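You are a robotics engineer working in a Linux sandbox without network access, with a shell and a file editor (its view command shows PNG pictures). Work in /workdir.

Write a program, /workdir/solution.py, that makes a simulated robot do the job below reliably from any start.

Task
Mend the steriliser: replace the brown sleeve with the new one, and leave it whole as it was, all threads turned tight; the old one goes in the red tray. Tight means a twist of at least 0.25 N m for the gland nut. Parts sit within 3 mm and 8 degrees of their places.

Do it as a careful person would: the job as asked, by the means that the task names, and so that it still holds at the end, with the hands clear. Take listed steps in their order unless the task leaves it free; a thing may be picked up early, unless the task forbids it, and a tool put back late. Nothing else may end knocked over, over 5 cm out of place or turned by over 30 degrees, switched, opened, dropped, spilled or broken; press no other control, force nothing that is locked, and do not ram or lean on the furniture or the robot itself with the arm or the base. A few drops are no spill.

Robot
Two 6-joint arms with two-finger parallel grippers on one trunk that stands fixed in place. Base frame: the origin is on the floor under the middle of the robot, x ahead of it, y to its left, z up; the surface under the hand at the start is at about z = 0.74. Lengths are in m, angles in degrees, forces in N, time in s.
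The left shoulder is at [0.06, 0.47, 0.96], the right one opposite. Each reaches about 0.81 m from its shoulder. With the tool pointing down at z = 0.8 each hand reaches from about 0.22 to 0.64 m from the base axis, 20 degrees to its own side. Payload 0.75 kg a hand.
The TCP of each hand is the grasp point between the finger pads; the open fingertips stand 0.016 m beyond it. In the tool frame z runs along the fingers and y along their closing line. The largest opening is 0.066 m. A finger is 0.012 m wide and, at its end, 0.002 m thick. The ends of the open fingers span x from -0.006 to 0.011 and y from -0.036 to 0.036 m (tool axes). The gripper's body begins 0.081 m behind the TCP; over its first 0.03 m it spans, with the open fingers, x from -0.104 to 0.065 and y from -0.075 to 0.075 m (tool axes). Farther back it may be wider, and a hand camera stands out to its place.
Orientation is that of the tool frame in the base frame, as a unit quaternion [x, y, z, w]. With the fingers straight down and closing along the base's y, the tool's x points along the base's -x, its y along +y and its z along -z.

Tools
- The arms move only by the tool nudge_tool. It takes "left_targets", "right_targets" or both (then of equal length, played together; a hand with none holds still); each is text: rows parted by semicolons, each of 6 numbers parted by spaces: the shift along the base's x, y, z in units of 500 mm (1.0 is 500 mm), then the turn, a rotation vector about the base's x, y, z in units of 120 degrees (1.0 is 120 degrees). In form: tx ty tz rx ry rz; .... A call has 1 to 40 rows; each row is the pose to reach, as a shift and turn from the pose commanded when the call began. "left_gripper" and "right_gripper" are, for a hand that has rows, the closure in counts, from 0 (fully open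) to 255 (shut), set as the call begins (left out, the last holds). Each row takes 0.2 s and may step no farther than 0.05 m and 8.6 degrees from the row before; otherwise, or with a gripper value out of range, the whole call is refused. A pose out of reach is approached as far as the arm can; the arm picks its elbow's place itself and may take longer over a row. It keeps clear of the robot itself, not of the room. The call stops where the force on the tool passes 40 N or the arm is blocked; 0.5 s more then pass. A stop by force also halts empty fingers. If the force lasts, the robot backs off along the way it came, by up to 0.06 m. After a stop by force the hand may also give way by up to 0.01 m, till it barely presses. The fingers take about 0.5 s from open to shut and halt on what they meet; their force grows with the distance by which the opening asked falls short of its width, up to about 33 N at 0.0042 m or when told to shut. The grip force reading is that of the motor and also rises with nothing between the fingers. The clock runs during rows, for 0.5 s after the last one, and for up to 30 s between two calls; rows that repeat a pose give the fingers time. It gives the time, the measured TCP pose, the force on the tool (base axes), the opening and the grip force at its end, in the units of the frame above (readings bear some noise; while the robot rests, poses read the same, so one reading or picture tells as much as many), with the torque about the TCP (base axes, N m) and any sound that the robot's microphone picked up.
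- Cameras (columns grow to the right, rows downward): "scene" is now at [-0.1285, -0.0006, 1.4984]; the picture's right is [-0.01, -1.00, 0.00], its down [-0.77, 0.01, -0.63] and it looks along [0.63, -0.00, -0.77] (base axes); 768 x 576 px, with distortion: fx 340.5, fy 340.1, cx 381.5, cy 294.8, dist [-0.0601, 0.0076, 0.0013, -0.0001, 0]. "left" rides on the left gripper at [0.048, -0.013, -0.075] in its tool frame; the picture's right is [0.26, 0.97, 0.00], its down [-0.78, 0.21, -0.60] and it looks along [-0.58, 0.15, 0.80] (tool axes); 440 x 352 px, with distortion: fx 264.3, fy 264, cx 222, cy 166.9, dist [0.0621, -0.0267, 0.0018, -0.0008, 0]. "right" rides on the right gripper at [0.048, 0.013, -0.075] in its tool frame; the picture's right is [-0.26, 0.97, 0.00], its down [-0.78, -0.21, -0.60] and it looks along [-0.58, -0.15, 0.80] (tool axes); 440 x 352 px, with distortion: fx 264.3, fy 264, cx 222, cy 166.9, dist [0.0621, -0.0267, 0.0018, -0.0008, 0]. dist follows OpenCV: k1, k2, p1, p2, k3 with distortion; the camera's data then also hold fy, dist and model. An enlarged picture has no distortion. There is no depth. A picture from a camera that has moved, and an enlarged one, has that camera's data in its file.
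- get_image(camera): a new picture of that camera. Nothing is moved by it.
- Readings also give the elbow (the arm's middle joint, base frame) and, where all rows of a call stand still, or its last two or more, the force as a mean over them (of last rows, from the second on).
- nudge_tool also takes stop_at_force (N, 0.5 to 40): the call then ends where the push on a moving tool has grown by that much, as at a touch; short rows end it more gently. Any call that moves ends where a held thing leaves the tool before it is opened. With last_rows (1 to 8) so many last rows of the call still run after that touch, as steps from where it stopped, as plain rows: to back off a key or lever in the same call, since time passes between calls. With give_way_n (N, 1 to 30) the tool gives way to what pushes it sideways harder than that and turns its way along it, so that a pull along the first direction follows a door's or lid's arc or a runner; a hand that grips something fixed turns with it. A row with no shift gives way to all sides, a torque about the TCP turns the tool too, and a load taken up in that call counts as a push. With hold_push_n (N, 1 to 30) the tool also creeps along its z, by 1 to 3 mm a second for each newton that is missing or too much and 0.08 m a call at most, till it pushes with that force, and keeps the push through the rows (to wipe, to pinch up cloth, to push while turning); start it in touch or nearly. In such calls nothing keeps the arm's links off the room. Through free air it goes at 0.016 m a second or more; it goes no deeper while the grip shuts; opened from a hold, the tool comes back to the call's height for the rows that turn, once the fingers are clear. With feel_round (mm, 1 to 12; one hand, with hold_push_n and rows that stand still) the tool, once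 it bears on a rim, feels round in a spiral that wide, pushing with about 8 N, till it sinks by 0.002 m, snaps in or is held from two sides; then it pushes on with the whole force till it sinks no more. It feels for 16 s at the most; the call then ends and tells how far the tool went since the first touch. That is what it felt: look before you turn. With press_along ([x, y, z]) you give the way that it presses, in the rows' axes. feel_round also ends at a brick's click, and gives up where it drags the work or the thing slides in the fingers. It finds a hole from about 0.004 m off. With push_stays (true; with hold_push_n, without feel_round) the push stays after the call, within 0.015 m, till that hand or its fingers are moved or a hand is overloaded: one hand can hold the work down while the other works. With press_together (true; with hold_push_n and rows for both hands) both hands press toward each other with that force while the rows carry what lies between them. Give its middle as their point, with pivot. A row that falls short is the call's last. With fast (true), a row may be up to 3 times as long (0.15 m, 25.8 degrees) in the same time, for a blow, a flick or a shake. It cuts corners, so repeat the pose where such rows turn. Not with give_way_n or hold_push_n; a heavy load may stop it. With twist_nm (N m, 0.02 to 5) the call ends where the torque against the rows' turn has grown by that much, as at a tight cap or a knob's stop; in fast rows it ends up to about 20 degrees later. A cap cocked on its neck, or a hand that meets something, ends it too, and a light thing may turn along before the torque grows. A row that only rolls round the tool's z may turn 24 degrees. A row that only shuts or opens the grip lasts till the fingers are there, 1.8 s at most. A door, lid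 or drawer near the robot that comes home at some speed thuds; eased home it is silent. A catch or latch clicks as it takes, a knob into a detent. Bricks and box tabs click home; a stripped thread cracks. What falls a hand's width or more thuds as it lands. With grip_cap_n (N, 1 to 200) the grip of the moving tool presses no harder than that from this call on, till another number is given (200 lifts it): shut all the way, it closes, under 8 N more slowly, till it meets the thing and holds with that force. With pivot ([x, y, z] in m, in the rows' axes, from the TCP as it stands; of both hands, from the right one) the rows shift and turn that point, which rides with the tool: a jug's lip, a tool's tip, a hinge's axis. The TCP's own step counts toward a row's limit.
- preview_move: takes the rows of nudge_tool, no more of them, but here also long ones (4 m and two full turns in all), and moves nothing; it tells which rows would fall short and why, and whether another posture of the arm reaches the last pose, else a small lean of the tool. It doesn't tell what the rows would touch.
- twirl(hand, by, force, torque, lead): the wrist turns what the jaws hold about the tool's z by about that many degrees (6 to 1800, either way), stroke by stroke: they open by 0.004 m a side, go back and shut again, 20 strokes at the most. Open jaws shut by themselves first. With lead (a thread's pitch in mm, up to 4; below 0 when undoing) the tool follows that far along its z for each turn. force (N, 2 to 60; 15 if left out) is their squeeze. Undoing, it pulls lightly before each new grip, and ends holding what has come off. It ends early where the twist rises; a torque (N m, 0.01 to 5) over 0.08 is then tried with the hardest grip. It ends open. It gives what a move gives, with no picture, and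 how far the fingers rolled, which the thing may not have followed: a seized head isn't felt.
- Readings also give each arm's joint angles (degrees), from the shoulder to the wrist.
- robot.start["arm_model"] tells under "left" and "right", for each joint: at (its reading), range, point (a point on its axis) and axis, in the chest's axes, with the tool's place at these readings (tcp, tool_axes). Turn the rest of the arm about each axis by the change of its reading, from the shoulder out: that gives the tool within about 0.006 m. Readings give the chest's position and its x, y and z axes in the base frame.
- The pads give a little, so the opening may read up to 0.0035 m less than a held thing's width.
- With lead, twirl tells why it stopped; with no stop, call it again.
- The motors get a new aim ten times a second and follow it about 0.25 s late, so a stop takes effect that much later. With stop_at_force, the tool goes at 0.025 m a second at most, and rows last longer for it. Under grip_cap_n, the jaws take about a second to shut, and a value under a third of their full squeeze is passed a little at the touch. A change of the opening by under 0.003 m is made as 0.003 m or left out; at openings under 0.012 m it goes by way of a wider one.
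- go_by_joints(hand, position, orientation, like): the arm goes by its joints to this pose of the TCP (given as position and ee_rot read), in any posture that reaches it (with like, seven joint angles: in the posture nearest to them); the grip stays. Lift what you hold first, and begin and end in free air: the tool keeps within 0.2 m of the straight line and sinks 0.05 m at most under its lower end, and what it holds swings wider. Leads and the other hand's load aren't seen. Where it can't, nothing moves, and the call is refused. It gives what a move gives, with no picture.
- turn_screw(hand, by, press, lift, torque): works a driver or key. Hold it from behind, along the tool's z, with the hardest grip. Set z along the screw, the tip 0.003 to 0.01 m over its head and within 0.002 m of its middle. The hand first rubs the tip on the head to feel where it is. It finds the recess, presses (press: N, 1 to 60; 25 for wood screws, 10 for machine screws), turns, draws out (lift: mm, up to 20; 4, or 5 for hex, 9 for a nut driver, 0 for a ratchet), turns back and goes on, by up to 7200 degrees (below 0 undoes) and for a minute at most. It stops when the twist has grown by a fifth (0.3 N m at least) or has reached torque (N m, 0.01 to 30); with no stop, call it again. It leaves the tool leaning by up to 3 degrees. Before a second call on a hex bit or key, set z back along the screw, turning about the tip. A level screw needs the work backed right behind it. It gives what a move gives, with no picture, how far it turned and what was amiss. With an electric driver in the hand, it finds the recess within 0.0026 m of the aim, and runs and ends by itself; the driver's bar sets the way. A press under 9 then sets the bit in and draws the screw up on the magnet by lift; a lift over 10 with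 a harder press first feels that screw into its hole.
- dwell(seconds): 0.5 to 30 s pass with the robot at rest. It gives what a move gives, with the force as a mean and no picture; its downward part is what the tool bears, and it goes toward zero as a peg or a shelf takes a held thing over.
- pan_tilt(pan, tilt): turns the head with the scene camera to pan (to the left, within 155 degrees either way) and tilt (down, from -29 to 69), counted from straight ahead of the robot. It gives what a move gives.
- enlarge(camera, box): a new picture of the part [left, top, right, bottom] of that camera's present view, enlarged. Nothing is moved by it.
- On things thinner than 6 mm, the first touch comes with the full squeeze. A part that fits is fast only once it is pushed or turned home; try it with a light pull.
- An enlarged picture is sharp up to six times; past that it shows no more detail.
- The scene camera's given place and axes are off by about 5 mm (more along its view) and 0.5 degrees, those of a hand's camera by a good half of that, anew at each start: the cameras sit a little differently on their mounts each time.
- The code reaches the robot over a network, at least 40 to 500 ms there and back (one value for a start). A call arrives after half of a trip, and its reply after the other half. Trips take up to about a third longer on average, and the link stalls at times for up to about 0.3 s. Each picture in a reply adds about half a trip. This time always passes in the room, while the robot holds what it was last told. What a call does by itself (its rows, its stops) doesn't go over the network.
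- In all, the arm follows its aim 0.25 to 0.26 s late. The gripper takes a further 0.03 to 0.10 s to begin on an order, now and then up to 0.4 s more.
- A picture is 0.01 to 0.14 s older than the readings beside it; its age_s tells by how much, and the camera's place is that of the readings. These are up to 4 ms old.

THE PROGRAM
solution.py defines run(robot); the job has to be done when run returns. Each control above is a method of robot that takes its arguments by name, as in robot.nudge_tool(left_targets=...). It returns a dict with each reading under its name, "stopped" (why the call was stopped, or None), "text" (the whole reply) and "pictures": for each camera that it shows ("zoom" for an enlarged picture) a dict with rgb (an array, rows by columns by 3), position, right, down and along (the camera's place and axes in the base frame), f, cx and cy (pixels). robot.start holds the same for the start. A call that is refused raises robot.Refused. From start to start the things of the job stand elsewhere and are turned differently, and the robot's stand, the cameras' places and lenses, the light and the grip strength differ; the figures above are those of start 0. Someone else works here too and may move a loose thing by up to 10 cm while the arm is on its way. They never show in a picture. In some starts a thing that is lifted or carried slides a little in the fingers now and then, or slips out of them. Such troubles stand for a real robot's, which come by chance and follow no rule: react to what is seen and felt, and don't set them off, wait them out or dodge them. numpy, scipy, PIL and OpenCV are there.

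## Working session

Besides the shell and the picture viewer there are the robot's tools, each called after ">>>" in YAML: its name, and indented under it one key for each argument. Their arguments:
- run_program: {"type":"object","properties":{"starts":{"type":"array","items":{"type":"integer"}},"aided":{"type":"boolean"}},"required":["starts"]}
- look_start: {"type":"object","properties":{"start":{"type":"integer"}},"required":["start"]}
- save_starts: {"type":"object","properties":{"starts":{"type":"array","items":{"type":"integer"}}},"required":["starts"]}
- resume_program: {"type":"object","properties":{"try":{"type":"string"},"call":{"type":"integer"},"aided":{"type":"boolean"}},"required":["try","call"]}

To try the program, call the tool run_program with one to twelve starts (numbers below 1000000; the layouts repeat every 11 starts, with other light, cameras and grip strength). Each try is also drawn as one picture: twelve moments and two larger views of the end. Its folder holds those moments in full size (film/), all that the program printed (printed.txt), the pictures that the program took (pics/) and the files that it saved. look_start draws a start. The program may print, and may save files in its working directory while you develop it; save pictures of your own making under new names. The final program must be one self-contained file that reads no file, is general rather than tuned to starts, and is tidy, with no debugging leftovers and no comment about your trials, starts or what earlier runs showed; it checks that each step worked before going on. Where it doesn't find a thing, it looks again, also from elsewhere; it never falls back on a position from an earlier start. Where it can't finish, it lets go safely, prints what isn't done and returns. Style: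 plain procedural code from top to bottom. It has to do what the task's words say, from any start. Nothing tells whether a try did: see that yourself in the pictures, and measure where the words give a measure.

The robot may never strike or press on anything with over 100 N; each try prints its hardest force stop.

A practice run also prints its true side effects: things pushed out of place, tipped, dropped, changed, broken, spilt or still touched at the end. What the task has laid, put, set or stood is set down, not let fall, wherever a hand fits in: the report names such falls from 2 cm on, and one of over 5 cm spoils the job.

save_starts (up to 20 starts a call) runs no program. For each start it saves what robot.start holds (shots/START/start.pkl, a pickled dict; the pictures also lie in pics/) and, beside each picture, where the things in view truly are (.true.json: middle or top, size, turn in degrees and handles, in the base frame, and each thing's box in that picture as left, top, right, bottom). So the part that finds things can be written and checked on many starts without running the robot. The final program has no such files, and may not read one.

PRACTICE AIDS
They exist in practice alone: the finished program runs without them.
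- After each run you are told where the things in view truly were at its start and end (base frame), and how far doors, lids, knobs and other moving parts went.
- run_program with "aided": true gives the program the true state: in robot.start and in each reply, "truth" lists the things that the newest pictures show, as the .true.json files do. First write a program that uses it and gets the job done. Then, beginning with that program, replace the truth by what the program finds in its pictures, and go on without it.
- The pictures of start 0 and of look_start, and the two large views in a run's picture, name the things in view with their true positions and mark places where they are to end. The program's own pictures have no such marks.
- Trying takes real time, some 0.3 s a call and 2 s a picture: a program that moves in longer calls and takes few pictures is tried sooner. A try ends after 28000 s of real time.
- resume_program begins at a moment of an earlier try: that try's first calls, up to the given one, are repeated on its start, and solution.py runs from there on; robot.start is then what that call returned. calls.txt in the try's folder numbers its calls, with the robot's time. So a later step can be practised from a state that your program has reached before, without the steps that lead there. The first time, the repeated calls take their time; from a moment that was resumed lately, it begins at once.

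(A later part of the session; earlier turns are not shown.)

View /workdir/pics/m.png

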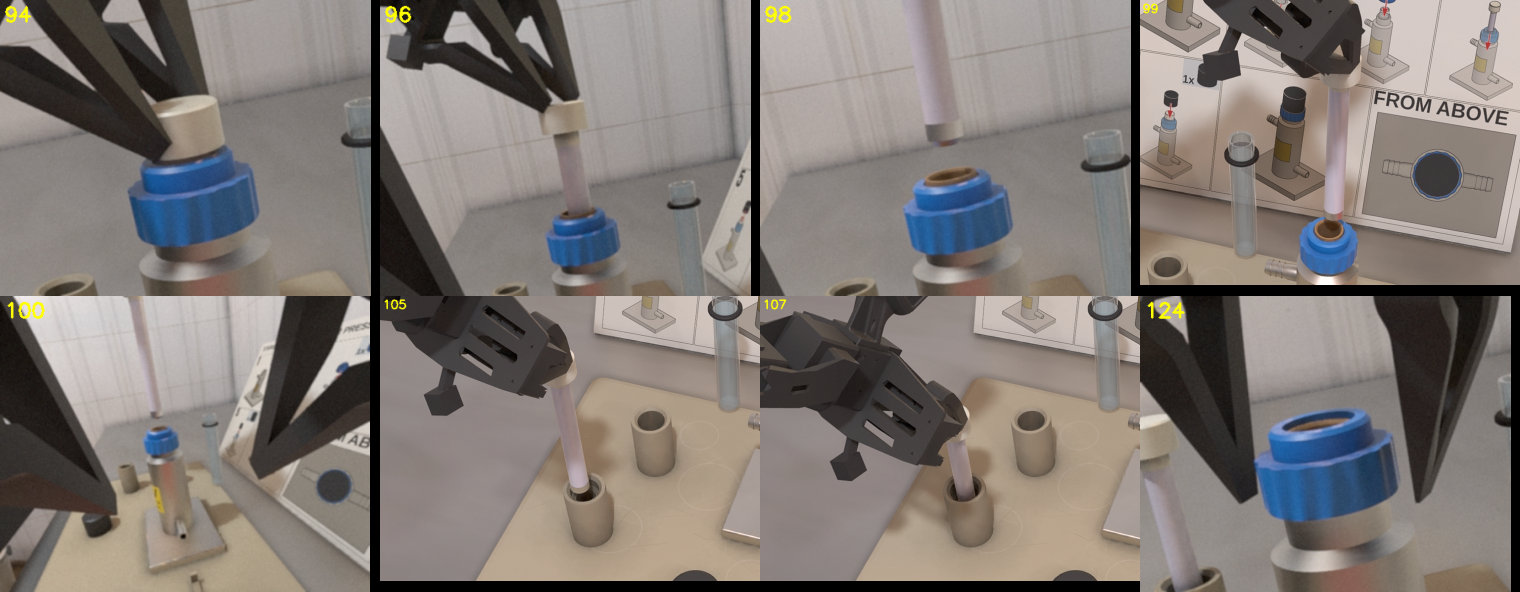

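```bash
cd /workdir; ls; ls src dev runs; wc -l src/*; cat build.py; cat src/p1_geom.py
```

```text
boxpnp.py
build.py
dev
mont.py
pics
runs
shots
solution.py
src
start0
vm.py
dev:
V.pkl
V2.pkl
base0.py
e1.py
e2.py
edge.py
kin.py
lib.py
m1.py
m2.py
m3.py
t1.py
t2.py
t3.py
t4.py
t5.py
t6.py
t7.py
vis0.py

runs:
002_start1
003_start0
005_start0
005_start1
006_start2
007_start2
008_start2
009_start2

src:
dbg.py
p1_geom.py
p2_shapes.py
p3_vision.py
p4_motion.py
p5_survey.py
   48 src/dbg.py
  197 src/p1_geom.py
  103 src/p2_shapes.py
  177 src/p3_vision.py
  112 src/p4_motion.py
  164 src/p5_survey.py
  801 total
import sys,glob,pickle,zlib,base64,re
# build.py [main.py [checkpoint.pkl]] | build.py final
parts=''.join(open(f).read() for f in sorted(glob.glob('/workdir/src/p[0-9]*.py')))
if sys.argv[1]=='final':
    out=''.join(l for l in parts.splitlines(True) if '#dbg' not in l)
else:
    out=parts+open('/workdir/src/dbg.py').read()
    if len(sys.argv)>2:
        st,calls,C=pickle.load(open(sys.argv[2],'rb'))
        for k in st:
            if isinstance(k,tuple) and k[0]=='lens' and hasattr(st[k]['rgb'],'shape'): st[k]['rgb']=st[k]['rgb'].shape
        out+='\nBLOB=%r\n'%base64.b64encode(zlib.compress(pickle.dumps((st,calls,C)))).decode(); print('resume at call',calls)
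    out+='\n'+open(sys.argv[1]).read()
open('/workdir/solution.py','w').write(out); compile(out,'s','exec')
"""Replace the sleeve of a UV steriliser with two camera-guided arms.

All poses are 4x4 matrices in the board frame: the origin lies on the work
board under the steriliser's axis, x points away from the robot, z points up.
"""
import cv2
import numpy as np
from scipy.optimize import least_squares
from scipy.spatial import ConvexHull
from scipy.spatial.transform import Rotation

HANDS = ("left", "right")
JOINTS = [0, 1, 3, 4, 5, 6]
UP = np.array([0.0, 0.0, 1.0])
BOARD_HEIGHT = 0.75

S = {}      # all that the program has measured so far


class Trouble(Exception):
    """A step could not be done or did not check out."""


# ------------------------------------------------------------------ geometry

def unit(v):
    return v / np.maximum(np.linalg.norm(v, axis=-1, keepdims=True), 1e-12)


def norm(v):
    return float(np.linalg.norm(v))


def rot(vector):
    return cv2.Rodrigues(np.asarray(vector, float))[0]


def rotvec(R):
    return Rotation.from_matrix(R[:3, :3]).as_rotvec()


def pose(p=(0, 0, 0), R=None):
    T = np.eye(4)
    T[:3, 3] = p
    if R is not None:
        T[:3, :3] = R
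    return T


def small(x):
    """The pose made of a shift x[:3] and a rotation vector x[3:]."""
    return pose(x[:3], rot(x[3:6]))


def inv(T):
    return pose(-T[:3, :3].T @ T[:3, 3], T[:3, :3].T)


def carry(T, points):
    return np.asarray(points) @ T[:3, :3].T + T[:3, 3]


def raised(T, height):
    return pose((0, 0, height)) @ T


def gap(A, B):
    """Shift and rotation vector, in the outer frame, that lead from A to B."""
    return np.r_[B[:3, 3] - A[:3, 3], rotvec(B[:3, :3] @ A[:3, :3].T)]


def between(A, B, share):
    g = gap(A, B) * share
    return pose(A[:3, 3] + g[:3], rot(g[3:]) @ A[:3, :3])


def squared_up(R):
    u, _, vt = np.linalg.svd(np.asarray(R, float))
    return u @ vt


def pointing(yaw, pitch, roll=0.0):
    """Tool axes: pitch 0 points down, pitch 90 points level along yaw."""
    lean = Rotation.from_euler("ZY", [yaw, -pitch], degrees=True).as_matrix()
    return lean @ np.diag([-1.0, 1.0, -1.0]) @ rot(UP * np.radians(roll))


def swing(a, b):
    """The shortest rotation that takes direction a to direction b."""
    axis = np.cross(a, b)
    return rot(unit(axis) * np.arctan2(norm(axis), np.dot(a, b)))


def tilt(T):
    return float(np.degrees(np.arccos(np.clip(T[2, 2], -1, 1))))


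def heading(v):
    return float(np.degrees(np.arctan2(v[1], v[0])))


# ---------------------------------------------------------------- kinematics

def read_arm_models(start):
    chest = pose(start["chest position"], squared_up(np.array(start["chest axes"]).T))
    for hand in HANDS:
        m = start["arm_model"][hand]
        S[hand] = dict(
            zero=np.radians(np.array(m["at"])[JOINTS]),
            limits=np.radians(np.array(m["range"])[JOINTS]),
            points=carry(chest, np.array(m["point"])[JOINTS]),
            axes=unit(np.array(m["axis"])[JOINTS]) @ chest[:3, :3].T,
            tool=chest @ pose(m["tcp"], squared_up(np.array(m["tool_axes"]).T)),
            offsets=np.zeros(6), mount=np.zeros(6), stand=np.zeros(6), sightings=[],
            lag=np.zeros(6), friction=np.zeros(6), holds=None)


def chain(hand, q):
    """Tool pose (base frame) and Jacobian for joint angles q."""
    arm = S[hand]
    T, axes, points = np.eye(4), [], []
    for axis, point, angle in zip(arm["axes"], arm["points"], q - arm["zero"]):
        axes.append(T[:3, :3] @ axis)
        points.append(carry(T, point))
        R = rot(axis * angle)
        T = T @ pose(point - R @ point, R)
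    T = T @ arm["tool"]
    axes = np.array(axes)
    return T, np.vstack([np.cross(axes, T[:3, 3] - np.array(points)).T, axes.T])


def joints(hand):
    return np.radians(np.array(S["reading"][hand + "_joint angles"])[JOINTS])


def footing(hand):
    """The base frame as this arm's calibration places it."""
    return small(S[hand]["stand"]) @ S["board"]


def true_pose(hand, q):
    return footing(hand) @ chain(hand, q + S[hand]["offsets"])[0]


def correction(hand, q):
    """Takes a pose as the motors read it to where it truly is."""
    return true_pose(hand, q) @ inv(chain(hand, q)[0])


def tool(hand):
    r = S["reading"]
    read = pose(r[hand + "_position"], Rotation.from_quat(r[hand + "_ee_rot"]).as_matrix())
    return correction(hand, joints(hand)) @ read


def solve(hand, target, q):
    """Joint readings near q that put the tool truly at target, or None."""
    arm = S[hand]
    goal = inv(footing(hand)) @ target
    weights = np.array([1, 1, 1, 0.2, 0.2, 0.2])
    for _ in range(40):
        T, J = chain(hand, q + arm["offsets"])
        error, J = gap(T, goal) * weights, J * weights[:, None]
        if norm(error) < 2e-5:
            low, high = (arm["limits"] + np.radians([3, -3])).T
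            bent = min(q[2], q[2] + arm["offsets"][2]) > np.radians(17)
            return q if bent and (q > low).all() and (q < high).all() else None
        step = np.linalg.solve(J.T @ J + np.eye(6) * 2e-6, J.T @ error)
        q = q + step * min(1.0, 0.35 / np.abs(step).max())
    return None


def posture(hand, target):
    """The plain elbow-up posture that reaches target, or None."""
    arm = S[hand]
    goal = inv(footing(hand)) @ target
    wrist = goal[:3, 3] - 0.2 * goal[:3, 2]
    if norm(wrist - arm["points"][1]) > 0.615:
        return None
    waist = np.radians(heading(wrist - arm["points"][1])) * np.sign(arm["axes"][0][2])
    q = np.array([waist, 0.2, 1.4, 0.0, 0.0, 0.0])
    axes = chain(hand, q)[1][3:].T
    along = np.sign(axes[3] @ chain(hand, q)[0][:3, 2]) * axes[3]
    bend = np.cross(along, goal[:3, 2])
    q[4] = np.arctan2(norm(bend), along @ goal[:3, 2])
    q[3] = np.arctan2(np.cross(axes[4], bend) @ axes[3], axes[4] @ bend)
    T, J = chain(hand, q)
    q[5] = gap(T, goal)[3:] @ J[3:, 5]
    return solve(hand, target, q)


def shoulder(hand):
    return carry(S["board"], S[hand]["points"][1])


def reach_heading(hand, point):
    return heading(np.asarray(point) - shoulder(hand))
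```

```bash
cd /workdir; cat src/p2_shapes.py src/p3_vision.py
```

```text
# -------------------------------------------------------------------- shapes
# A shape lists solid drums (x, y, radius, low, high), circles (x, y, radius,
# height), drums whose outline shows, straight edges and convex solids.

def turned(drums, circles, outlines=None, at=(0.0, 0.0)):
    outlines = drums if outlines is None else outlines
    return dict(drums=[at + d for d in drums], circles=[at + c for c in circles],
                outlines=[at + d for d in outlines], lines=[], hulls=[])


def block(x, y, half_x, half_y, low, high, corner):
    lines = []
    for s in (1, -1):
        lines.append(([x + s * half_x, y - half_y + corner, high], [x + s * half_x, y + half_y - corner, high]))
        lines.append(([x - half_x + corner, y + s * half_y, high], [x + half_x - corner, y + s * half_y, high]))
    corners = [[x + a * half_x, y + b * half_y, z] for a in (1, -1) for b in (1, -1) for z in (low, high)]
    return dict(drums=[], circles=[], outlines=[], lines=lines, hulls=[faces(corners)])


def faces(corners):
    return np.unique(ConvexHull(np.array(corners)).equations.round(7), axis=0)


def joined(*shapes):
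    return {key: sum((s[key] for s in shapes), []) for key in shapes[0]}


LAMP_CUP = (-0.075, 0.175)
SLEEVE_CUP = (0.015, 0.150)
TRAY_OFFSET = (-0.030, -0.195)
CHAMBER_TOP = 0.145

BOARD = joined(
    block(-0.045, 0, 0.1495, 0.2495, -0.01, 0.0, 0.015),
    block(0, 0, 0.0492, 0.0643, 0.0, 0.0112, 0.004),
    turned([(0.025, 0.012, 0.122), (0.017, 0.122, CHAMBER_TOP)], [(0.025, 0.012)], [(0.025, 0.016, 0.119)]),
    turned([(0.018, 0, 0.059)], [(0.018, 0), (0.0117, 0.059)], at=LAMP_CUP),
    turned([(0.018, 0, 0.059)], [(0.018, 0), (0.0118, 0.059)], at=SLEEVE_CUP))
TRAY = block(0, 0, 0.0992, 0.0443, 0.0, 0.029, 0.01)
HEAD = turned([(0.0225, 0.137, 0.154), (0.0208, 0.154, 0.185)],
              [(0.0225, 0.137), (0.0208, 0.154), (0.018, 0.187)])


def hand_corners(opening):
    """Corner points of the two fingers and of the gripper's body (tool frame)."""
    half = opening / 2
    fingers = [[[x, s * (half + y), z] for z, xs, ys in (
        (0.016, (-0.006, 0.007), (0, 0.003)), (-0.040, (-0.033, 0.029), (0.012, 0.034)),
        (-0.081, (-0.022, 0.022), (0, 0.034))) for x in xs for y in ys] for s in (1, -1)]
    body = [[x, y, z] for x in (-0.04, 0.04) for y in (-0.075, 0.075) for z in (-0.081, -0.115)]
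    return fingers + [body]


def hand_shape(opening):
    hulls = [faces(corners) for corners in hand_corners(max(opening - 0.002, 0.0))]
    return dict(drums=[], circles=[], outlines=[], lines=[], hulls=hulls)


def hidden(points, eye, shape):
    """Which points the shape's solids hide from the eye (all in its frame)."""
    sight = eye - points
    out = np.zeros(len(points), bool)
    skin = 0.0003
    for x, y, radius, low, high in shape["drums"]:
        p, d = points[:, :2] - (x, y), sight[:, :2]
        a, b = (d * d).sum(1) + 1e-15, (p * d).sum(1)
        square = b * b - a * ((p * p).sum(1) - (radius - skin) ** 2)
        root = np.sqrt(np.maximum(square, 0))
        ends = (np.array([[low + skin], [high - skin]]) - points[:, 2]) / (sight[:, 2] + 1e-12)
        enter = np.maximum(np.maximum((-b - root) / a, ends.min(0)), 0)
        leave = np.minimum(np.minimum((-b + root) / a, ends.max(0)), 1)
        out |= (square > 0) & (enter < leave)
    for planes in shape["hulls"]:
        slope = sight @ planes[:, :3].T + 1e-12
        cut = -(points @ planes[:, :3].T + planes[:, 3] + skin) / slope
        out |= np.where(slope < 0, cut, 0).max(1).clip(0) < np.where(slope > 0, cut, 1).min(1).clip(max=1)
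    return out


def edges(shape, eye, spacing):
    """Points on the shape's edges that the eye sees, and the edges' directions."""
    lines = list(shape["lines"])
    for x, y, radius, low, high in shape["outlines"]:
        to_eye = np.r_[eye[:2] - (x, y), 0]
        k = min(radius / max(norm(to_eye), 1e-6), 0.99)
        for s in (1, -1):
            foot = radius * (k * unit(to_eye) + s * np.sqrt(1 - k * k) * np.cross(UP, unit(to_eye))) + (x, y, 0)
            lines.append((foot + UP * low, foot + UP * high))
    points, tangents = [], []
    for a, b in lines:
        a, b = np.array(a), np.array(b)
        n = int(np.clip(norm(b - a) / spacing, 2, 60))
        points.append(a + (b - a) * (np.arange(n)[:, None] + 0.5) / n)
        tangents.append(np.tile(unit(b - a), (n, 1)))
    for x, y, radius, height in shape["circles"]:
        t = np.linspace(0, 2 * np.pi, int(np.clip(7 * radius / spacing, 12, 90)), endpoint=False)
        points.append(np.c_[x + radius * np.cos(t), y + radius * np.sin(t), 0 * t + height])
        tangents.append(np.c_[-np.sin(t), np.cos(t), 0 * t])
    points, tangents = np.vstack(points), np.vstack(tangents)
    seen = ~hidden(points, eye, shape)
    return points[seen], tangents[seen]


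# -------------------------------------------------------------------- vision

def make_view(picture, camera):
    """A picture with its lens, its true pose and the hands that may block it."""
    read = pose(picture["position"], squared_up(np.array([picture[k] for k in ("right", "down", "along")]).T))
    view = dict(camera=camera, rgb=picture["rgb"], read=read,
                focal=np.array([picture["f"], picture.get("fy", picture["f"])]),
                centre=np.array([picture["cx"], picture["cy"]]) - 0.5,
                dist=np.array(picture.get("dist", np.zeros(5)), float),
                hands=[(hand_shape(S["reading"][h + "_opening"]), tool(h)) for h in HANDS])
    view["smooth"] = cv2.GaussianBlur(16 * np.sqrt(view["rgb"].astype(np.float32) + 4), (0, 0), 0.9)
    if camera == "scene":
        view["pose"] = S["board"] @ read @ S["head"]
    else:
        view["joints"] = joints(camera)
        view["pose"] = correction(camera, view["joints"]) @ read @ small(S[camera]["mount"])
    keep(view)  #dbg
    return view


def picture(camera):
    reply = S["robot"].get_image(camera=camera)
    told(reply)  #dbg
    view = make_view(reply["pictures"][camera], camera)
    S["lens", camera] = view
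    return view


def close_up(camera, points, margin=0.02):
    """An enlarged picture that shows the given points."""
    lens = dict(S["lens", camera])
    if camera != "scene":
        lens["pose"] = tool(camera) @ S[camera]["eye"] @ small(S[camera]["mount"])
    points = np.atleast_2d(points)
    pixels = project(lens, points)
    size = np.array(lens["rgb"].shape[1::-1])
    spare = margin * lens["focal"][0] / norm(points.mean(0) - lens["pose"][:3, 3])
    share = np.clip(((np.ptp(pixels, axis=0) + 2 * spare) / size).max(), 1 / 6, 0.95)
    half = share * size / 2
    middle = np.clip((pixels.min(0) + pixels.max(0)) / 2, half, size - half)
    reply = S["robot"].enlarge(camera=camera, box=[int(v) for v in np.r_[middle - half, middle + half]])
    told(reply)  #dbg
    return make_view(reply["pictures"]["zoom"], camera)


def to_pixels(view, local):
    depth = np.maximum(local[..., 2], 1e-3)
    x, y = local[..., 0] / depth, local[..., 1] / depth
    k1, k2, p1, p2, _ = view["dist"]
    r2 = np.minimum(x * x + y * y, 2.5)
    gain = 1 + k1 * r2 + k2 * r2 * r2
    bent = np.stack([x * gain + 2 * p1 * x * y + p2 * (r2 + 2 * x * x),
                     y * gain + 2 * p2 * x * y + p1 * (r2 + 2 * y * y)], -1)
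    return view["centre"] + view["focal"] * bent


def project(view, points):
    return to_pixels(view, carry(inv(view["pose"]), points))


def at_height(view, pixel, height):
    """The point at this height that the pixel shows."""
    K = np.array([[view["focal"][0], 0, view["centre"][0]], [0, view["focal"][1], view["centre"][1]], [0, 0, 1]])
    xy = cv2.undistortPoints(np.array([[pixel]], float), K, view["dist"])[0, 0]
    ray, eye = view["pose"][:3, :3] @ np.r_[xy, 1], view["pose"][:3, 3]
    return eye + ray * (height - eye[2]) / ray[2]


def inside(view, pixels, border=3):
    return (pixels > border).all(-1) & (pixels < np.array(view["rgb"].shape[1::-1]) - 1 - border).all(-1)


def visible_edges(view, things, T, blockers):
    """Edge points of things (shape, pose) under the common pose T that this view shows."""
    eye = view["pose"][:3, 3]
    scale = view["focal"][0] / norm(eye - (T @ things[0][1])[:3, 3])
    placed = [(shape, T @ P) for shape, P in things]
    points, tangents = [], []
    for i, (shape, P) in enumerate(placed):
        p, t = edges(shape, carry(inv(P), eye), max(5 / scale, 0.0008))
        p, t = carry(P, p), t @ P[:3, :3].T
        seen = inside(view, project(view, p))
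        for other, Q in placed[:i] + placed[i + 1:] + blockers + view["hands"]:
            seen &= ~hidden(carry(inv(Q), p), carry(inv(Q), eye), other)
        points.append(p[seen])
        tangents.append(t[seen])
    points, tangents = np.vstack(points), np.vstack(tangents)
    pixels = project(view, points)
    along = unit(project(view, points + 2e-4 * tangents) - pixels)
    return points, pixels, np.c_[along[:, 1], -along[:, 0]], scale


def nearest_edges(view, pixels, normals, reach):
    """How far along each normal the likeliest edge lies, and how clear it is."""
    steps = np.arange(-np.ceil(2 * reach) - 1, np.ceil(2 * reach) + 2) / 2
    total = 0
    for side in (-2, 0, 2):
        at = (pixels + side * normals[:, ::-1] * (-1, 1))[:, None] + steps[None, :, None] * normals[:, None]
        total = total + cv2.remap(view["smooth"], at.astype(np.float32), None, cv2.INTER_LINEAR,
                                  borderMode=cv2.BORDER_REPLICATE)
    slope = np.sqrt((((total[:, 2:] - total[:, :-2]) / 3) ** 2).mean(2))
    peaks = np.where((slope[:, 1:-1] >= slope[:, :-2]) & (slope[:, 1:-1] >= slope[:, 2:]), slope[:, 1:-1], 0)
    steps = steps[2:-2]
    best = np.argmax(np.sqrt(peaks) * np.exp(-(steps / reach) ** 2), 1)
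    rows = np.arange(len(best))
    a, b, c = (slope[rows, best + k] for k in range(3))
    fine = np.clip(0.5 * (a - c) / np.minimum(a - 2 * b + c, -1e-6), -1, 1)
    return steps[best] + fine / 2, np.clip((peaks[rows, best] - 0.8) / 3, 0, 1)


def fit(things, views, T, prior, reaches, blockers=()):
    """Move pose T till the things' edges lie on those in the views.

    prior(T) gives residuals for what else is known; reaches are the search
    widths in metres. Returns the pose and the share of edges that were found.
    """
    share = 0.0
    for reach in reaches:
        matches = []
        for view in views:
            points, pixels, normals, scale = visible_edges(view, things, T, list(blockers))
            if len(points) > 5:
                width = float(np.clip(reach * scale, 2.5, 40))
                shift, weight = nearest_edges(view, pixels, normals, width)
                matches.append((view, carry(inv(T), points), pixels + shift[:, None] * normals,
                                normals, weight, max(width / 5, 0.6), max(1.0, 0.0004 * scale)))
        if not matches:
            return T, 0.0

        def misses(P):
            return [((project(m[0], carry(P, m[1])) - m[2]) * m[3]).sum(1) for m in matches]

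        def residuals(x):
            P = T @ small(x)
            parts = [m[4] * np.sign(r) * np.sqrt(np.log1p((r / m[5]) ** 2)) for m, r in zip(matches, misses(P))]
            return np.concatenate(parts + [prior(P)])

        T = T @ small(least_squares(residuals, np.zeros(6), x_scale=[1e-3] * 3 + [1e-2] * 3, max_nfev=15).x)
        share = np.concatenate([(np.abs(r) < m[6]) * m[4] for m, r in zip(matches, misses(T))]).mean()
    drawn(things, views, T, blockers, share)  #dbg
    return T, float(share)


def near(P, shift, degrees):
    """A prior: the pose lies about so far from P."""
    spread = np.r_[np.broadcast_to(shift, 3), np.radians(np.broadcast_to(degrees, 3))]
    return lambda T: gap(P, T) / spread


def edge_maps(view, blur):
    """Edge strength in eight directions, above that of the surroundings."""
    dx, dy = (cv2.Sobel(view["smooth"], -1, a, b) / 8 for a, b in ((1, 0), (0, 1)))
    maps = []
    for angle in np.arange(8) * np.pi / 8:
        strength = np.minimum(np.sqrt(((dx * np.cos(angle) + dy * np.sin(angle)) ** 2).mean(2)), 6).astype(np.float32)
        maps.append(cv2.GaussianBlur(strength, (0, 0), blur) - cv2.GaussianBlur(strength, (0, 0), 5 * blur))
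    return np.array(maps)


def edge_scores(view, maps, pixels, normals):
    bins = np.round(np.arctan2(normals[..., 1], normals[..., 0]) * 8 / np.pi).astype(int) % 8
    ok = inside(view, pixels)
    at = np.round(pixels * ok[..., None]).astype(int)
    return maps[bins, at[..., 1], at[..., 0]] * ok


def blobs(view, colour):
    """Middles and areas of the red or blue patches in a view, largest first."""
    rgb = cv2.GaussianBlur(view["rgb"], (0, 0), 1.0).astype(float)
    cast = np.median(rgb.reshape(-1, 3), axis=0) + 1
    r, g, b = np.moveaxis(rgb * cast.mean() / cast, -1, 0)
    mask = (r > 1.9 * np.maximum(g, b) + 8) if colour == "red" else (b > 1.6 * r + 8) & (b > 1.15 * g)
    _, _, stats, middles = cv2.connectedComponentsWithStats(mask.astype(np.uint8))
    order = 1 + np.argsort(-stats[1:, 4])
    return [(middles[i], stats[i, 4]) for i in order if stats[i, 4] > 8]
```

```bash
cd /workdir; cat src/p4_motion.py src/p5_survey.py src/dbg.py
```

```text
# -------------------------------------------------------------------- motion

def act(control, **arguments):
    reply = getattr(S["robot"], control)(**arguments)
    S["reading"] = reply
    acted(control, arguments, reply)  #dbg
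    return reply


def opening(hand):
    return S["reading"][hand + "_opening"]


def force(hand):
    return S["board"][:3, :3] @ np.array(S["reading"][hand + "_ft_force"])


def row_text(steps):
    return ";".join(" ".join("%.6f" % v for v in np.r_[s[:3] / 0.5, np.degrees(s[3:]) / 120]) for s in steps)


def send(hand, aims, origin, **options):
    """Play joint aims as rows, counted from the aim that holds now."""
    poses = [chain(hand, q)[0] for q in [origin] + list(aims)]
    dense = [poses[0]]
    for A, B in zip(poses, poses[1:]):
        g = gap(A, B)
        n = int(max(norm(g[:3]) / 0.048, np.degrees(norm(g[3:])) / 8.2)) + 1
        dense += [between(A, B, (i + 1) / n) for i in range(n)]
    while len(dense) > 1:
        count = 1
        while count < min(40, len(dense) - 1) and norm(gap(dense[0], dense[count + 1])[3:]) < 2.4:
            count += 1
        steps = [gap(dense[0], T) for T in dense[1:count + 1]]
        reply = act("nudge_tool", **{hand + "_targets": row_text(steps)}, **options)
        if reply["stopped"]:
            break
        dense = dense[count:]
    return reply


def follow(hand, path, relax=True, **options):
    """Follow joint postures; each aim leads by what the joint's friction eats."""
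    arm = S[hand]
    start = path[0]
    origin, lead, aims = start + arm["lag"], np.zeros(6), []
    for before, q in zip(path, path[1:]):
        lead = np.clip(lead + (q - before) * arm["friction"] / np.radians(0.06), -arm["friction"], arm["friction"])
        if not aims:
            aims.append(start + lead)
        aims.append(q + lead)
    aims += [aims[-1]] * 2 + ([path[-1]] if relax else [])
    reply = send(hand, aims, origin, **options)
    arm["lag"] = np.zeros(6) if relax or reply["stopped"] else lead
    return reply


def straight_path(hand, target, step):
    here = tool(hand)
    g = gap(here, target)
    n = int(max(norm(g[:3]) / step, np.degrees(norm(g[3:])) / (step * 200))) + 1
    path = [joints(hand)]
    for i in range(n + 1):
        path.append(solve(hand, between(here, target, i / n), path[-1]))
        if path[-1] is None:
            raise Trouble("the %s arm cannot reach a pose that it needs" % hand)
    return path[1:]


def glide(hand, target, step=0.02, **options):
    """Move the tool along a straight line, by step metres a row."""
    return follow(hand, straight_path(hand, target, step), **options)


def settle(hand, target, point=(0, 0, 0), within=0.0007, tries=4):
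    """Correct what is left, till the given point of the tool is in its place."""
    for _ in range(tries):
        here = tool(hand)
        miss = norm(carry(here, point) - carry(target, point))
        say("settle", hand, gap(here, target) * ([1000] * 3 + [57.3] * 3))  #dbg
        if miss < within and norm(gap(here, target)[3:]) < np.radians(0.6):
            break
        glide(hand, target)


def joint_path(hand, start, end):
    g = gap(true_pose(hand, start), true_pose(hand, end))
    n = int(max(norm(g[:3]) / 0.03, np.degrees(np.abs(end - start).max()) / 6)) + 1
    return [start + (end - start) * i / n for i in range(n + 1)]


def fingers(hand, width, squeeze=200):
    """Open the fingers to this width; a width of 0 shuts them with that squeeze."""
    counts = int(np.clip(255 * (1 - width / 0.066), 0, 255))
    rows = row_text([np.zeros(6)] * (7 if width == 0 else 3))
    return act("nudge_tool", **{hand + "_targets": rows, hand + "_gripper": counts}, grip_cap_n=squeeze)


def measure_friction(hand):
    """Rock all joints to and fro and see how far each one trails its aim."""
    start = joints(hand)
    aim, trails = start, []
    for degrees in (3, -3, 0):
        goal = start + np.radians(degrees) * np.array([1, -1, -1, 1, 1, 1])
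        send(hand, [(aim + goal) / 2, goal, goal], aim)
        aim = goal
        trails.append(goal - joints(hand))
    S[hand]["friction"] = np.clip(np.abs(trails[0] - trails[1]) / 2, 0, np.radians(1.5))
    S[hand]["lag"] = np.clip(trails[2] - (trails[0] + trails[1]) / 2, -S[hand]["friction"], S[hand]["friction"])
    say("friction", hand, np.degrees(S[hand]["friction"]), np.degrees(S[hand]["lag"]))  #dbg


# -------------------------------------------------- finding the work, calibration

def fixtures():
    return [(BOARD, np.eye(4)), (TRAY, S["tray"])] + ([(HEAD, np.eye(4))] if S["whole"] else [])


def rest_pose(hand):
    side = 1 if hand == "left" else -1
    return S["board"] @ pose((0.27, 0.44 * side, 1.10), pointing(0, 20))


def rest(hand):
    follow(hand, joint_path(hand, joints(hand), posture(hand, rest_pose(hand))))


def find_board():
    """Find the steriliser by its blue nut beside the red tray, and set the board frame."""
    for pan, down in ((0, 48), (25, 48), (-25, 48), (0, 62), (0, 34)):
        S["board"], S["head"] = pose((0, 0, -BOARD_HEIGHT)), np.eye(4)
        act("pan_tilt", pan=pan, tilt=down)
        view, found = picture("scene"), []
        for red, _ in blobs(view, "red")[:2]:
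            tray = at_height(view, red, 0.012)
            for blue, _ in blobs(view, "blue")[:8]:
                nut = at_height(view, blue, 0.145)
                nut = (nut + 0.014 * unit((nut - view["pose"][:3, 3]) * (1, 1, 0))) * (1, 1, 0)
                if abs(norm((tray - nut)[:2]) - norm(TRAY_OFFSET)) > 0.11:
                    continue
                for yaw in (heading(tray - nut) - heading(TRAY_OFFSET), 0.0):
                    guess = pose(nut, rot(UP * np.radians(yaw)))
                    S["tray"] = pose(carry(inv(guess), tray) * (1, 1, 0))
                    T, share = fit(fixtures(), [view], guess, near(guess, (0.01, 0.01, 0.002), (0.2, 0.2, 3)),
                                   (0.02, 0.012, 0.008, 0.005))
                    found.append((share, T, S["tray"]))
        if found and max(f[0] for f in found) > 0.4:
            _, T, S["tray"] = max(found, key=lambda f: f[0])
            level = pose(T[:3, 3], rot(UP * rotvec(T)))
            S["head"] = inv(view["pose"]) @ level @ inv(T) @ view["pose"]
            S["board"] = inv(level) @ S["board"]
            return
    raise Trouble("the steriliser was not found")


def aim_head():
    """Turn the head to the board and learn the scene camera's true pose."""
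    middle = carry(inv(S["board"]), (0, 0, 0.12)) - S["lens", "scene"]["read"][:3, 3]
    act("pan_tilt", pan=heading(middle), tilt=float(np.degrees(np.arctan2(-middle[2], norm(middle[:2])))))
    picture("scene")
    views = [close_up("scene", [(-0.2, -0.26, 0), (-0.2, 0.26, 0), (0.12, 0, 0.19)]),
             close_up("scene", [(-0.1, 0.2, 0), (-0.06, -0.07, 0), (0, 0, 0.19)])]
    for reaches in ((0.012, 0.008, 0.004, 0.002), (0.002, 0.001)):
        T, share = fit(fixtures(), views, np.eye(4), near(np.eye(4), 0.01, 0.7), reaches)
        for view in views + [S["lens", "scene"]]:
            view["pose"] = inv(T) @ view["pose"]
        S["head"] = inv(S["board"] @ views[0]["read"]) @ views[0]["pose"]
        find_tray(views[0])
    if share < 0.4:
        raise Trouble("the work board could not be measured")
    return views


def find_tray(view):
    for red, _ in blobs(view, "red")[:1]:
        middle = at_height(view, red, 0.012) * (1, 1, 0)
        guess = S["tray"] if norm(middle - S["tray"][:3, 3]) < 0.015 else pose(middle, S["tray"][:3, :3])
        T, share = fit([(TRAY, np.eye(4))], [view], guess, near(guess, (0.02, 0.02, 1e-4), (0.01, 0.01, 15)),
                       (0.015, 0.008, 0.004, 0.002), [(BOARD, np.eye(4))])
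        if share > 0.4:
            S["tray"] = T
            return True
    return False


def search_turn(view, span):
    """Turn a hand camera's pose till the board's edges best meet the picture's."""
    points, _, normals, _ = visible_edges(dict(view, hands=[]), fixtures(), np.eye(4), [])
    every = max(len(points) // 300, 1)
    local, normals = carry(inv(view["pose"]), points[::every]), normals[::every]
    maps = edge_maps(view, 1.8)
    fine = np.radians(np.arange(-span, span + 0.1, 0.6))
    best = (-np.inf, None)
    for roll in np.radians(np.arange(-span, span + 0.1, 1.5)):
        turns = Rotation.from_rotvec([(a, b, roll) for a in fine for b in fine]).as_matrix()
        scores = edge_scores(view, maps, to_pixels(view, local @ turns), normals[None]).sum(1)
        best = max(best, (scores.max(), turns[scores.argmax()]), key=lambda b: b[0])
    view["pose"] = view["pose"] @ pose(R=best[1])


def sight(hand, blockers=()):
    """Take a picture with a hand camera and learn from it where the hand truly is."""
    arm, view = S[hand], picture(hand)
    r = S["reading"]
    arm["eye"] = inv(pose(r[hand + "_position"], Rotation.from_quat(r[hand + "_ee_rot"]).as_matrix())) @ view["read"]
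    known = len(arm["sightings"])
    if known < 3:
        search_turn(view, 9 if known == 0 else 4.5)
    eye = view["pose"][:3, 3]
    T, share = fit(fixtures(), [view], np.eye(4), lambda P: (carry(inv(P), eye) - eye) / 0.008,
                   (0.012, 0.008, 0.005, 0.003, 0.002) if known < 4 else (0.006, 0.003, 0.002), blockers)
    say("sight", hand, share, gap(view["pose"], inv(T) @ view["pose"]) * ([1000] * 3 + [57.3] * 3))  #dbg
    if share > 0.45:
        view["pose"] = inv(T) @ view["pose"]
        arm["sightings"].append((view["joints"], view["read"], view["pose"]))
        calibrate(hand)
    return view


def calibrate(hand):
    """Fit the joints' zero errors and the camera's seat to all sightings."""
    arm = S[hand]
    mark = np.array([0, 0, 0.1])
    bare = [inv(chain(hand, q)[0]) @ read for q, read, _ in arm["sightings"]]

    def residuals(x):
        out = []
        for (q, _, seen), eye in zip(arm["sightings"], bare):
            told_pose = small(x[12:]) @ S["board"] @ chain(hand, q + x[:6])[0] @ eye @ small(x[6:12])
            error = told_pose @ inv(seen)
            out += [(carry(error, mark) - mark) / 0.0006, rotvec(error) / np.radians(0.15)]
        spread = np.r_[np.radians([3, 2, 2, 5, 3, 2]), [0.003] * 3, np.radians([0.3] * 3),
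                       [0.008, 0.008, 0.008], np.radians([0.15, 0.15, 0.5])]
        return np.concatenate(out + [x / spread])

    result = least_squares(residuals, np.r_[arm["offsets"], arm["mount"], arm["stand"]], loss="soft_l1",
                           f_scale=2, x_scale=0.01)
    arm["offsets"], arm["mount"], arm["stand"] = np.split(result.x, 3)
    say("cal", hand, np.degrees(arm["offsets"]), arm["mount"] * ([1000] * 3 + [57.3] * 3), arm["stand"] * ([1000] * 3 + [57.3] * 3), "rms", result.fun[:-18].std())  #dbg


def survey(hand):
    """Look at the board from several postures to calibrate the arm."""
    side = 1 if hand == "left" else -1
    yaw = reach_heading(hand, (0, 0, 0))
    for back, height, turn, pitch, roll in (
            (0.20, 0.31, 0, 5, 0), (0.13, 0.26, 0, 0, 0), (0.08, 0.27, 0, 0, 65), (0.08, 0.27, 0, 0, -65),
            (0.14, 0.25, 0, 30, 0), (0.18, 0.25, -35 * side, 25, 0), (0.18, 0.25, 35 * side, 25, 0)):
        way = rot(UP * np.radians(yaw + turn))[:, 0]
        for extra in np.arange(0, 0.2, 0.02):
            place = UP * height - back * way - extra * rot(UP * np.radians(yaw))[:, 0]
            q = posture(hand, pose(place, pointing(yaw + turn, pitch, roll)))
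            if q is not None and q[2] > np.radians(30):
                follow(hand, joint_path(hand, joints(hand), q))
                say("arrived", np.degrees(joints(hand) - q))  #dbg
                sight(hand)
                break
    if len(S[hand]["sightings"]) < 4:
        raise Trouble("the %s arm could not be calibrated" % hand)
    rest(hand)


def get_ready(robot):
    S.clear()
    S.update(robot=robot, reading=robot.start, whole=True, head=np.eye(4), board=pose((0, 0, -BOARD_HEIGHT)))
    read_arm_models(robot.start)
    for hand in HANDS:
        rest(hand)
        measure_friction(hand)
    find_board()
    views = aim_head()
    for hand in HANDS:
        survey(hand)
    return views


# ---- development hooks
import pickle, base64, zlib
np.set_printoptions(suppress=True, precision=2, linewidth=200)
D = dict(n=0, calls=0, views=[], out=None, truth=None, fits=0)
def say(*a):
    if D['out'] is None: D['out'] = open('out.txt', 'w')
    print(*[round(x, 4) if isinstance(x, float) else x for x in a], file=D['out'], flush=True)
def told(reply):
    D['calls'] += 1
    if reply.get('truth'): D['truth'] = reply['truth']
def acted(control, args, r):
    told(r)
    h = args.get('hand') or ('left' if 'left_targets' in args else 'right' if 'right_targets' in args else None)
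    ex = [l[:330] for l in r['text'].split('\n') if l and not l.startswith(('left_', 'right_', 'chest', 'head pan', 'time:', 'left joints', 'right joints', 'truth'))]
    o = {k: v for k, v in args.items() if not k.endswith('_targets') and k != 'hand'}
    if h: say('  #%d t%.0f %s %s' % (D['calls'], r['time'], control[:6], h[0]), o or '', 'p', (tool(h)[:3, 3] * 1000).round(1), 'F', r[h + '_ft_force'], 'Tz', r[h + '_torque'][2], 'o', r[h + '_opening'], r[h + '_grip_force'], *ex)
    else: say('  #%d t%.0f %s' % (D['calls'], r['time'], control), o, *ex)
def keep(view):
    view['id'] = D['calls']; view['truth'] = D['truth']
    pickle.dump({k: v for k, v in view.items() if k != 'smooth'}, open('v%03d.pkl' % view['id'], 'wb'))
def overlay(things, view, T, blockers, k=2):
    im = cv2.resize(view['rgb'][..., ::-1], None, fx=k, fy=k, interpolation=cv2.INTER_CUBIC)
    for u in visible_edges(view, things, T, list(blockers))[1]:
        cv2.circle(im, tuple(np.round((u * k + (k - 1) / 2) * 8).astype(int)), 9, (0, 255, 0), -1, cv2.LINE_AA, 3)
    return im
def drawn(things, views, T, blockers, share):
    D['last'] = (things, views, T, blockers)
    if D.get('draw', True):
        for v in views:
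            D['fits'] += 1
            cv2.imwrite('f%03d_%03d.jpg' % (v['id'], D['fits']), overlay(things, v, T, blockers), [1, 85])
def truth(*names):
    for t in D['truth'] or []:
        if t['name'] in names or not names and not any(w in t['name'] for w in ('box', 'sample', 'leaflet', 'board', 'scrap', 'tray')):
            say('      TRUE', t['name'], (np.array(t['centre']) - D.get('C', 0)) * 1000, t['size'], 'yaw', t['yaw'], 'tilt', t['tilt'], t['foot_top_z'])
def checkpoint(tag):
    st = {k: ({a: b for a, b in v.items() if a != 'smooth'} if isinstance(k, tuple) else v) for k, v in S.items() if k not in ('robot', 'reading')}
    pickle.dump((st, D['calls'], D.get('C', 0)), open('ck_%s.pkl' % tag, 'wb')); say('CHECKPOINT', tag, D['calls'])
def restore(robot, blob):
    st, D['calls'], D['C'] = pickle.loads(zlib.decompress(base64.b64decode(blob)))
    S.clear(); S.update(st); S.update(robot=robot, reading=robot.start)
    for k in S:
        if isinstance(k, tuple) and k[0] == 'lens': S[k]['rgb'] = np.zeros(S[k]['rgb'], np.uint8)
def true_origin(robot):
    for t in robot.start.get('truth') or []:
        if t['name'] == 'lamp chamber': D['C'] = np.r_[t['centre'][:2], 0.75]
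```

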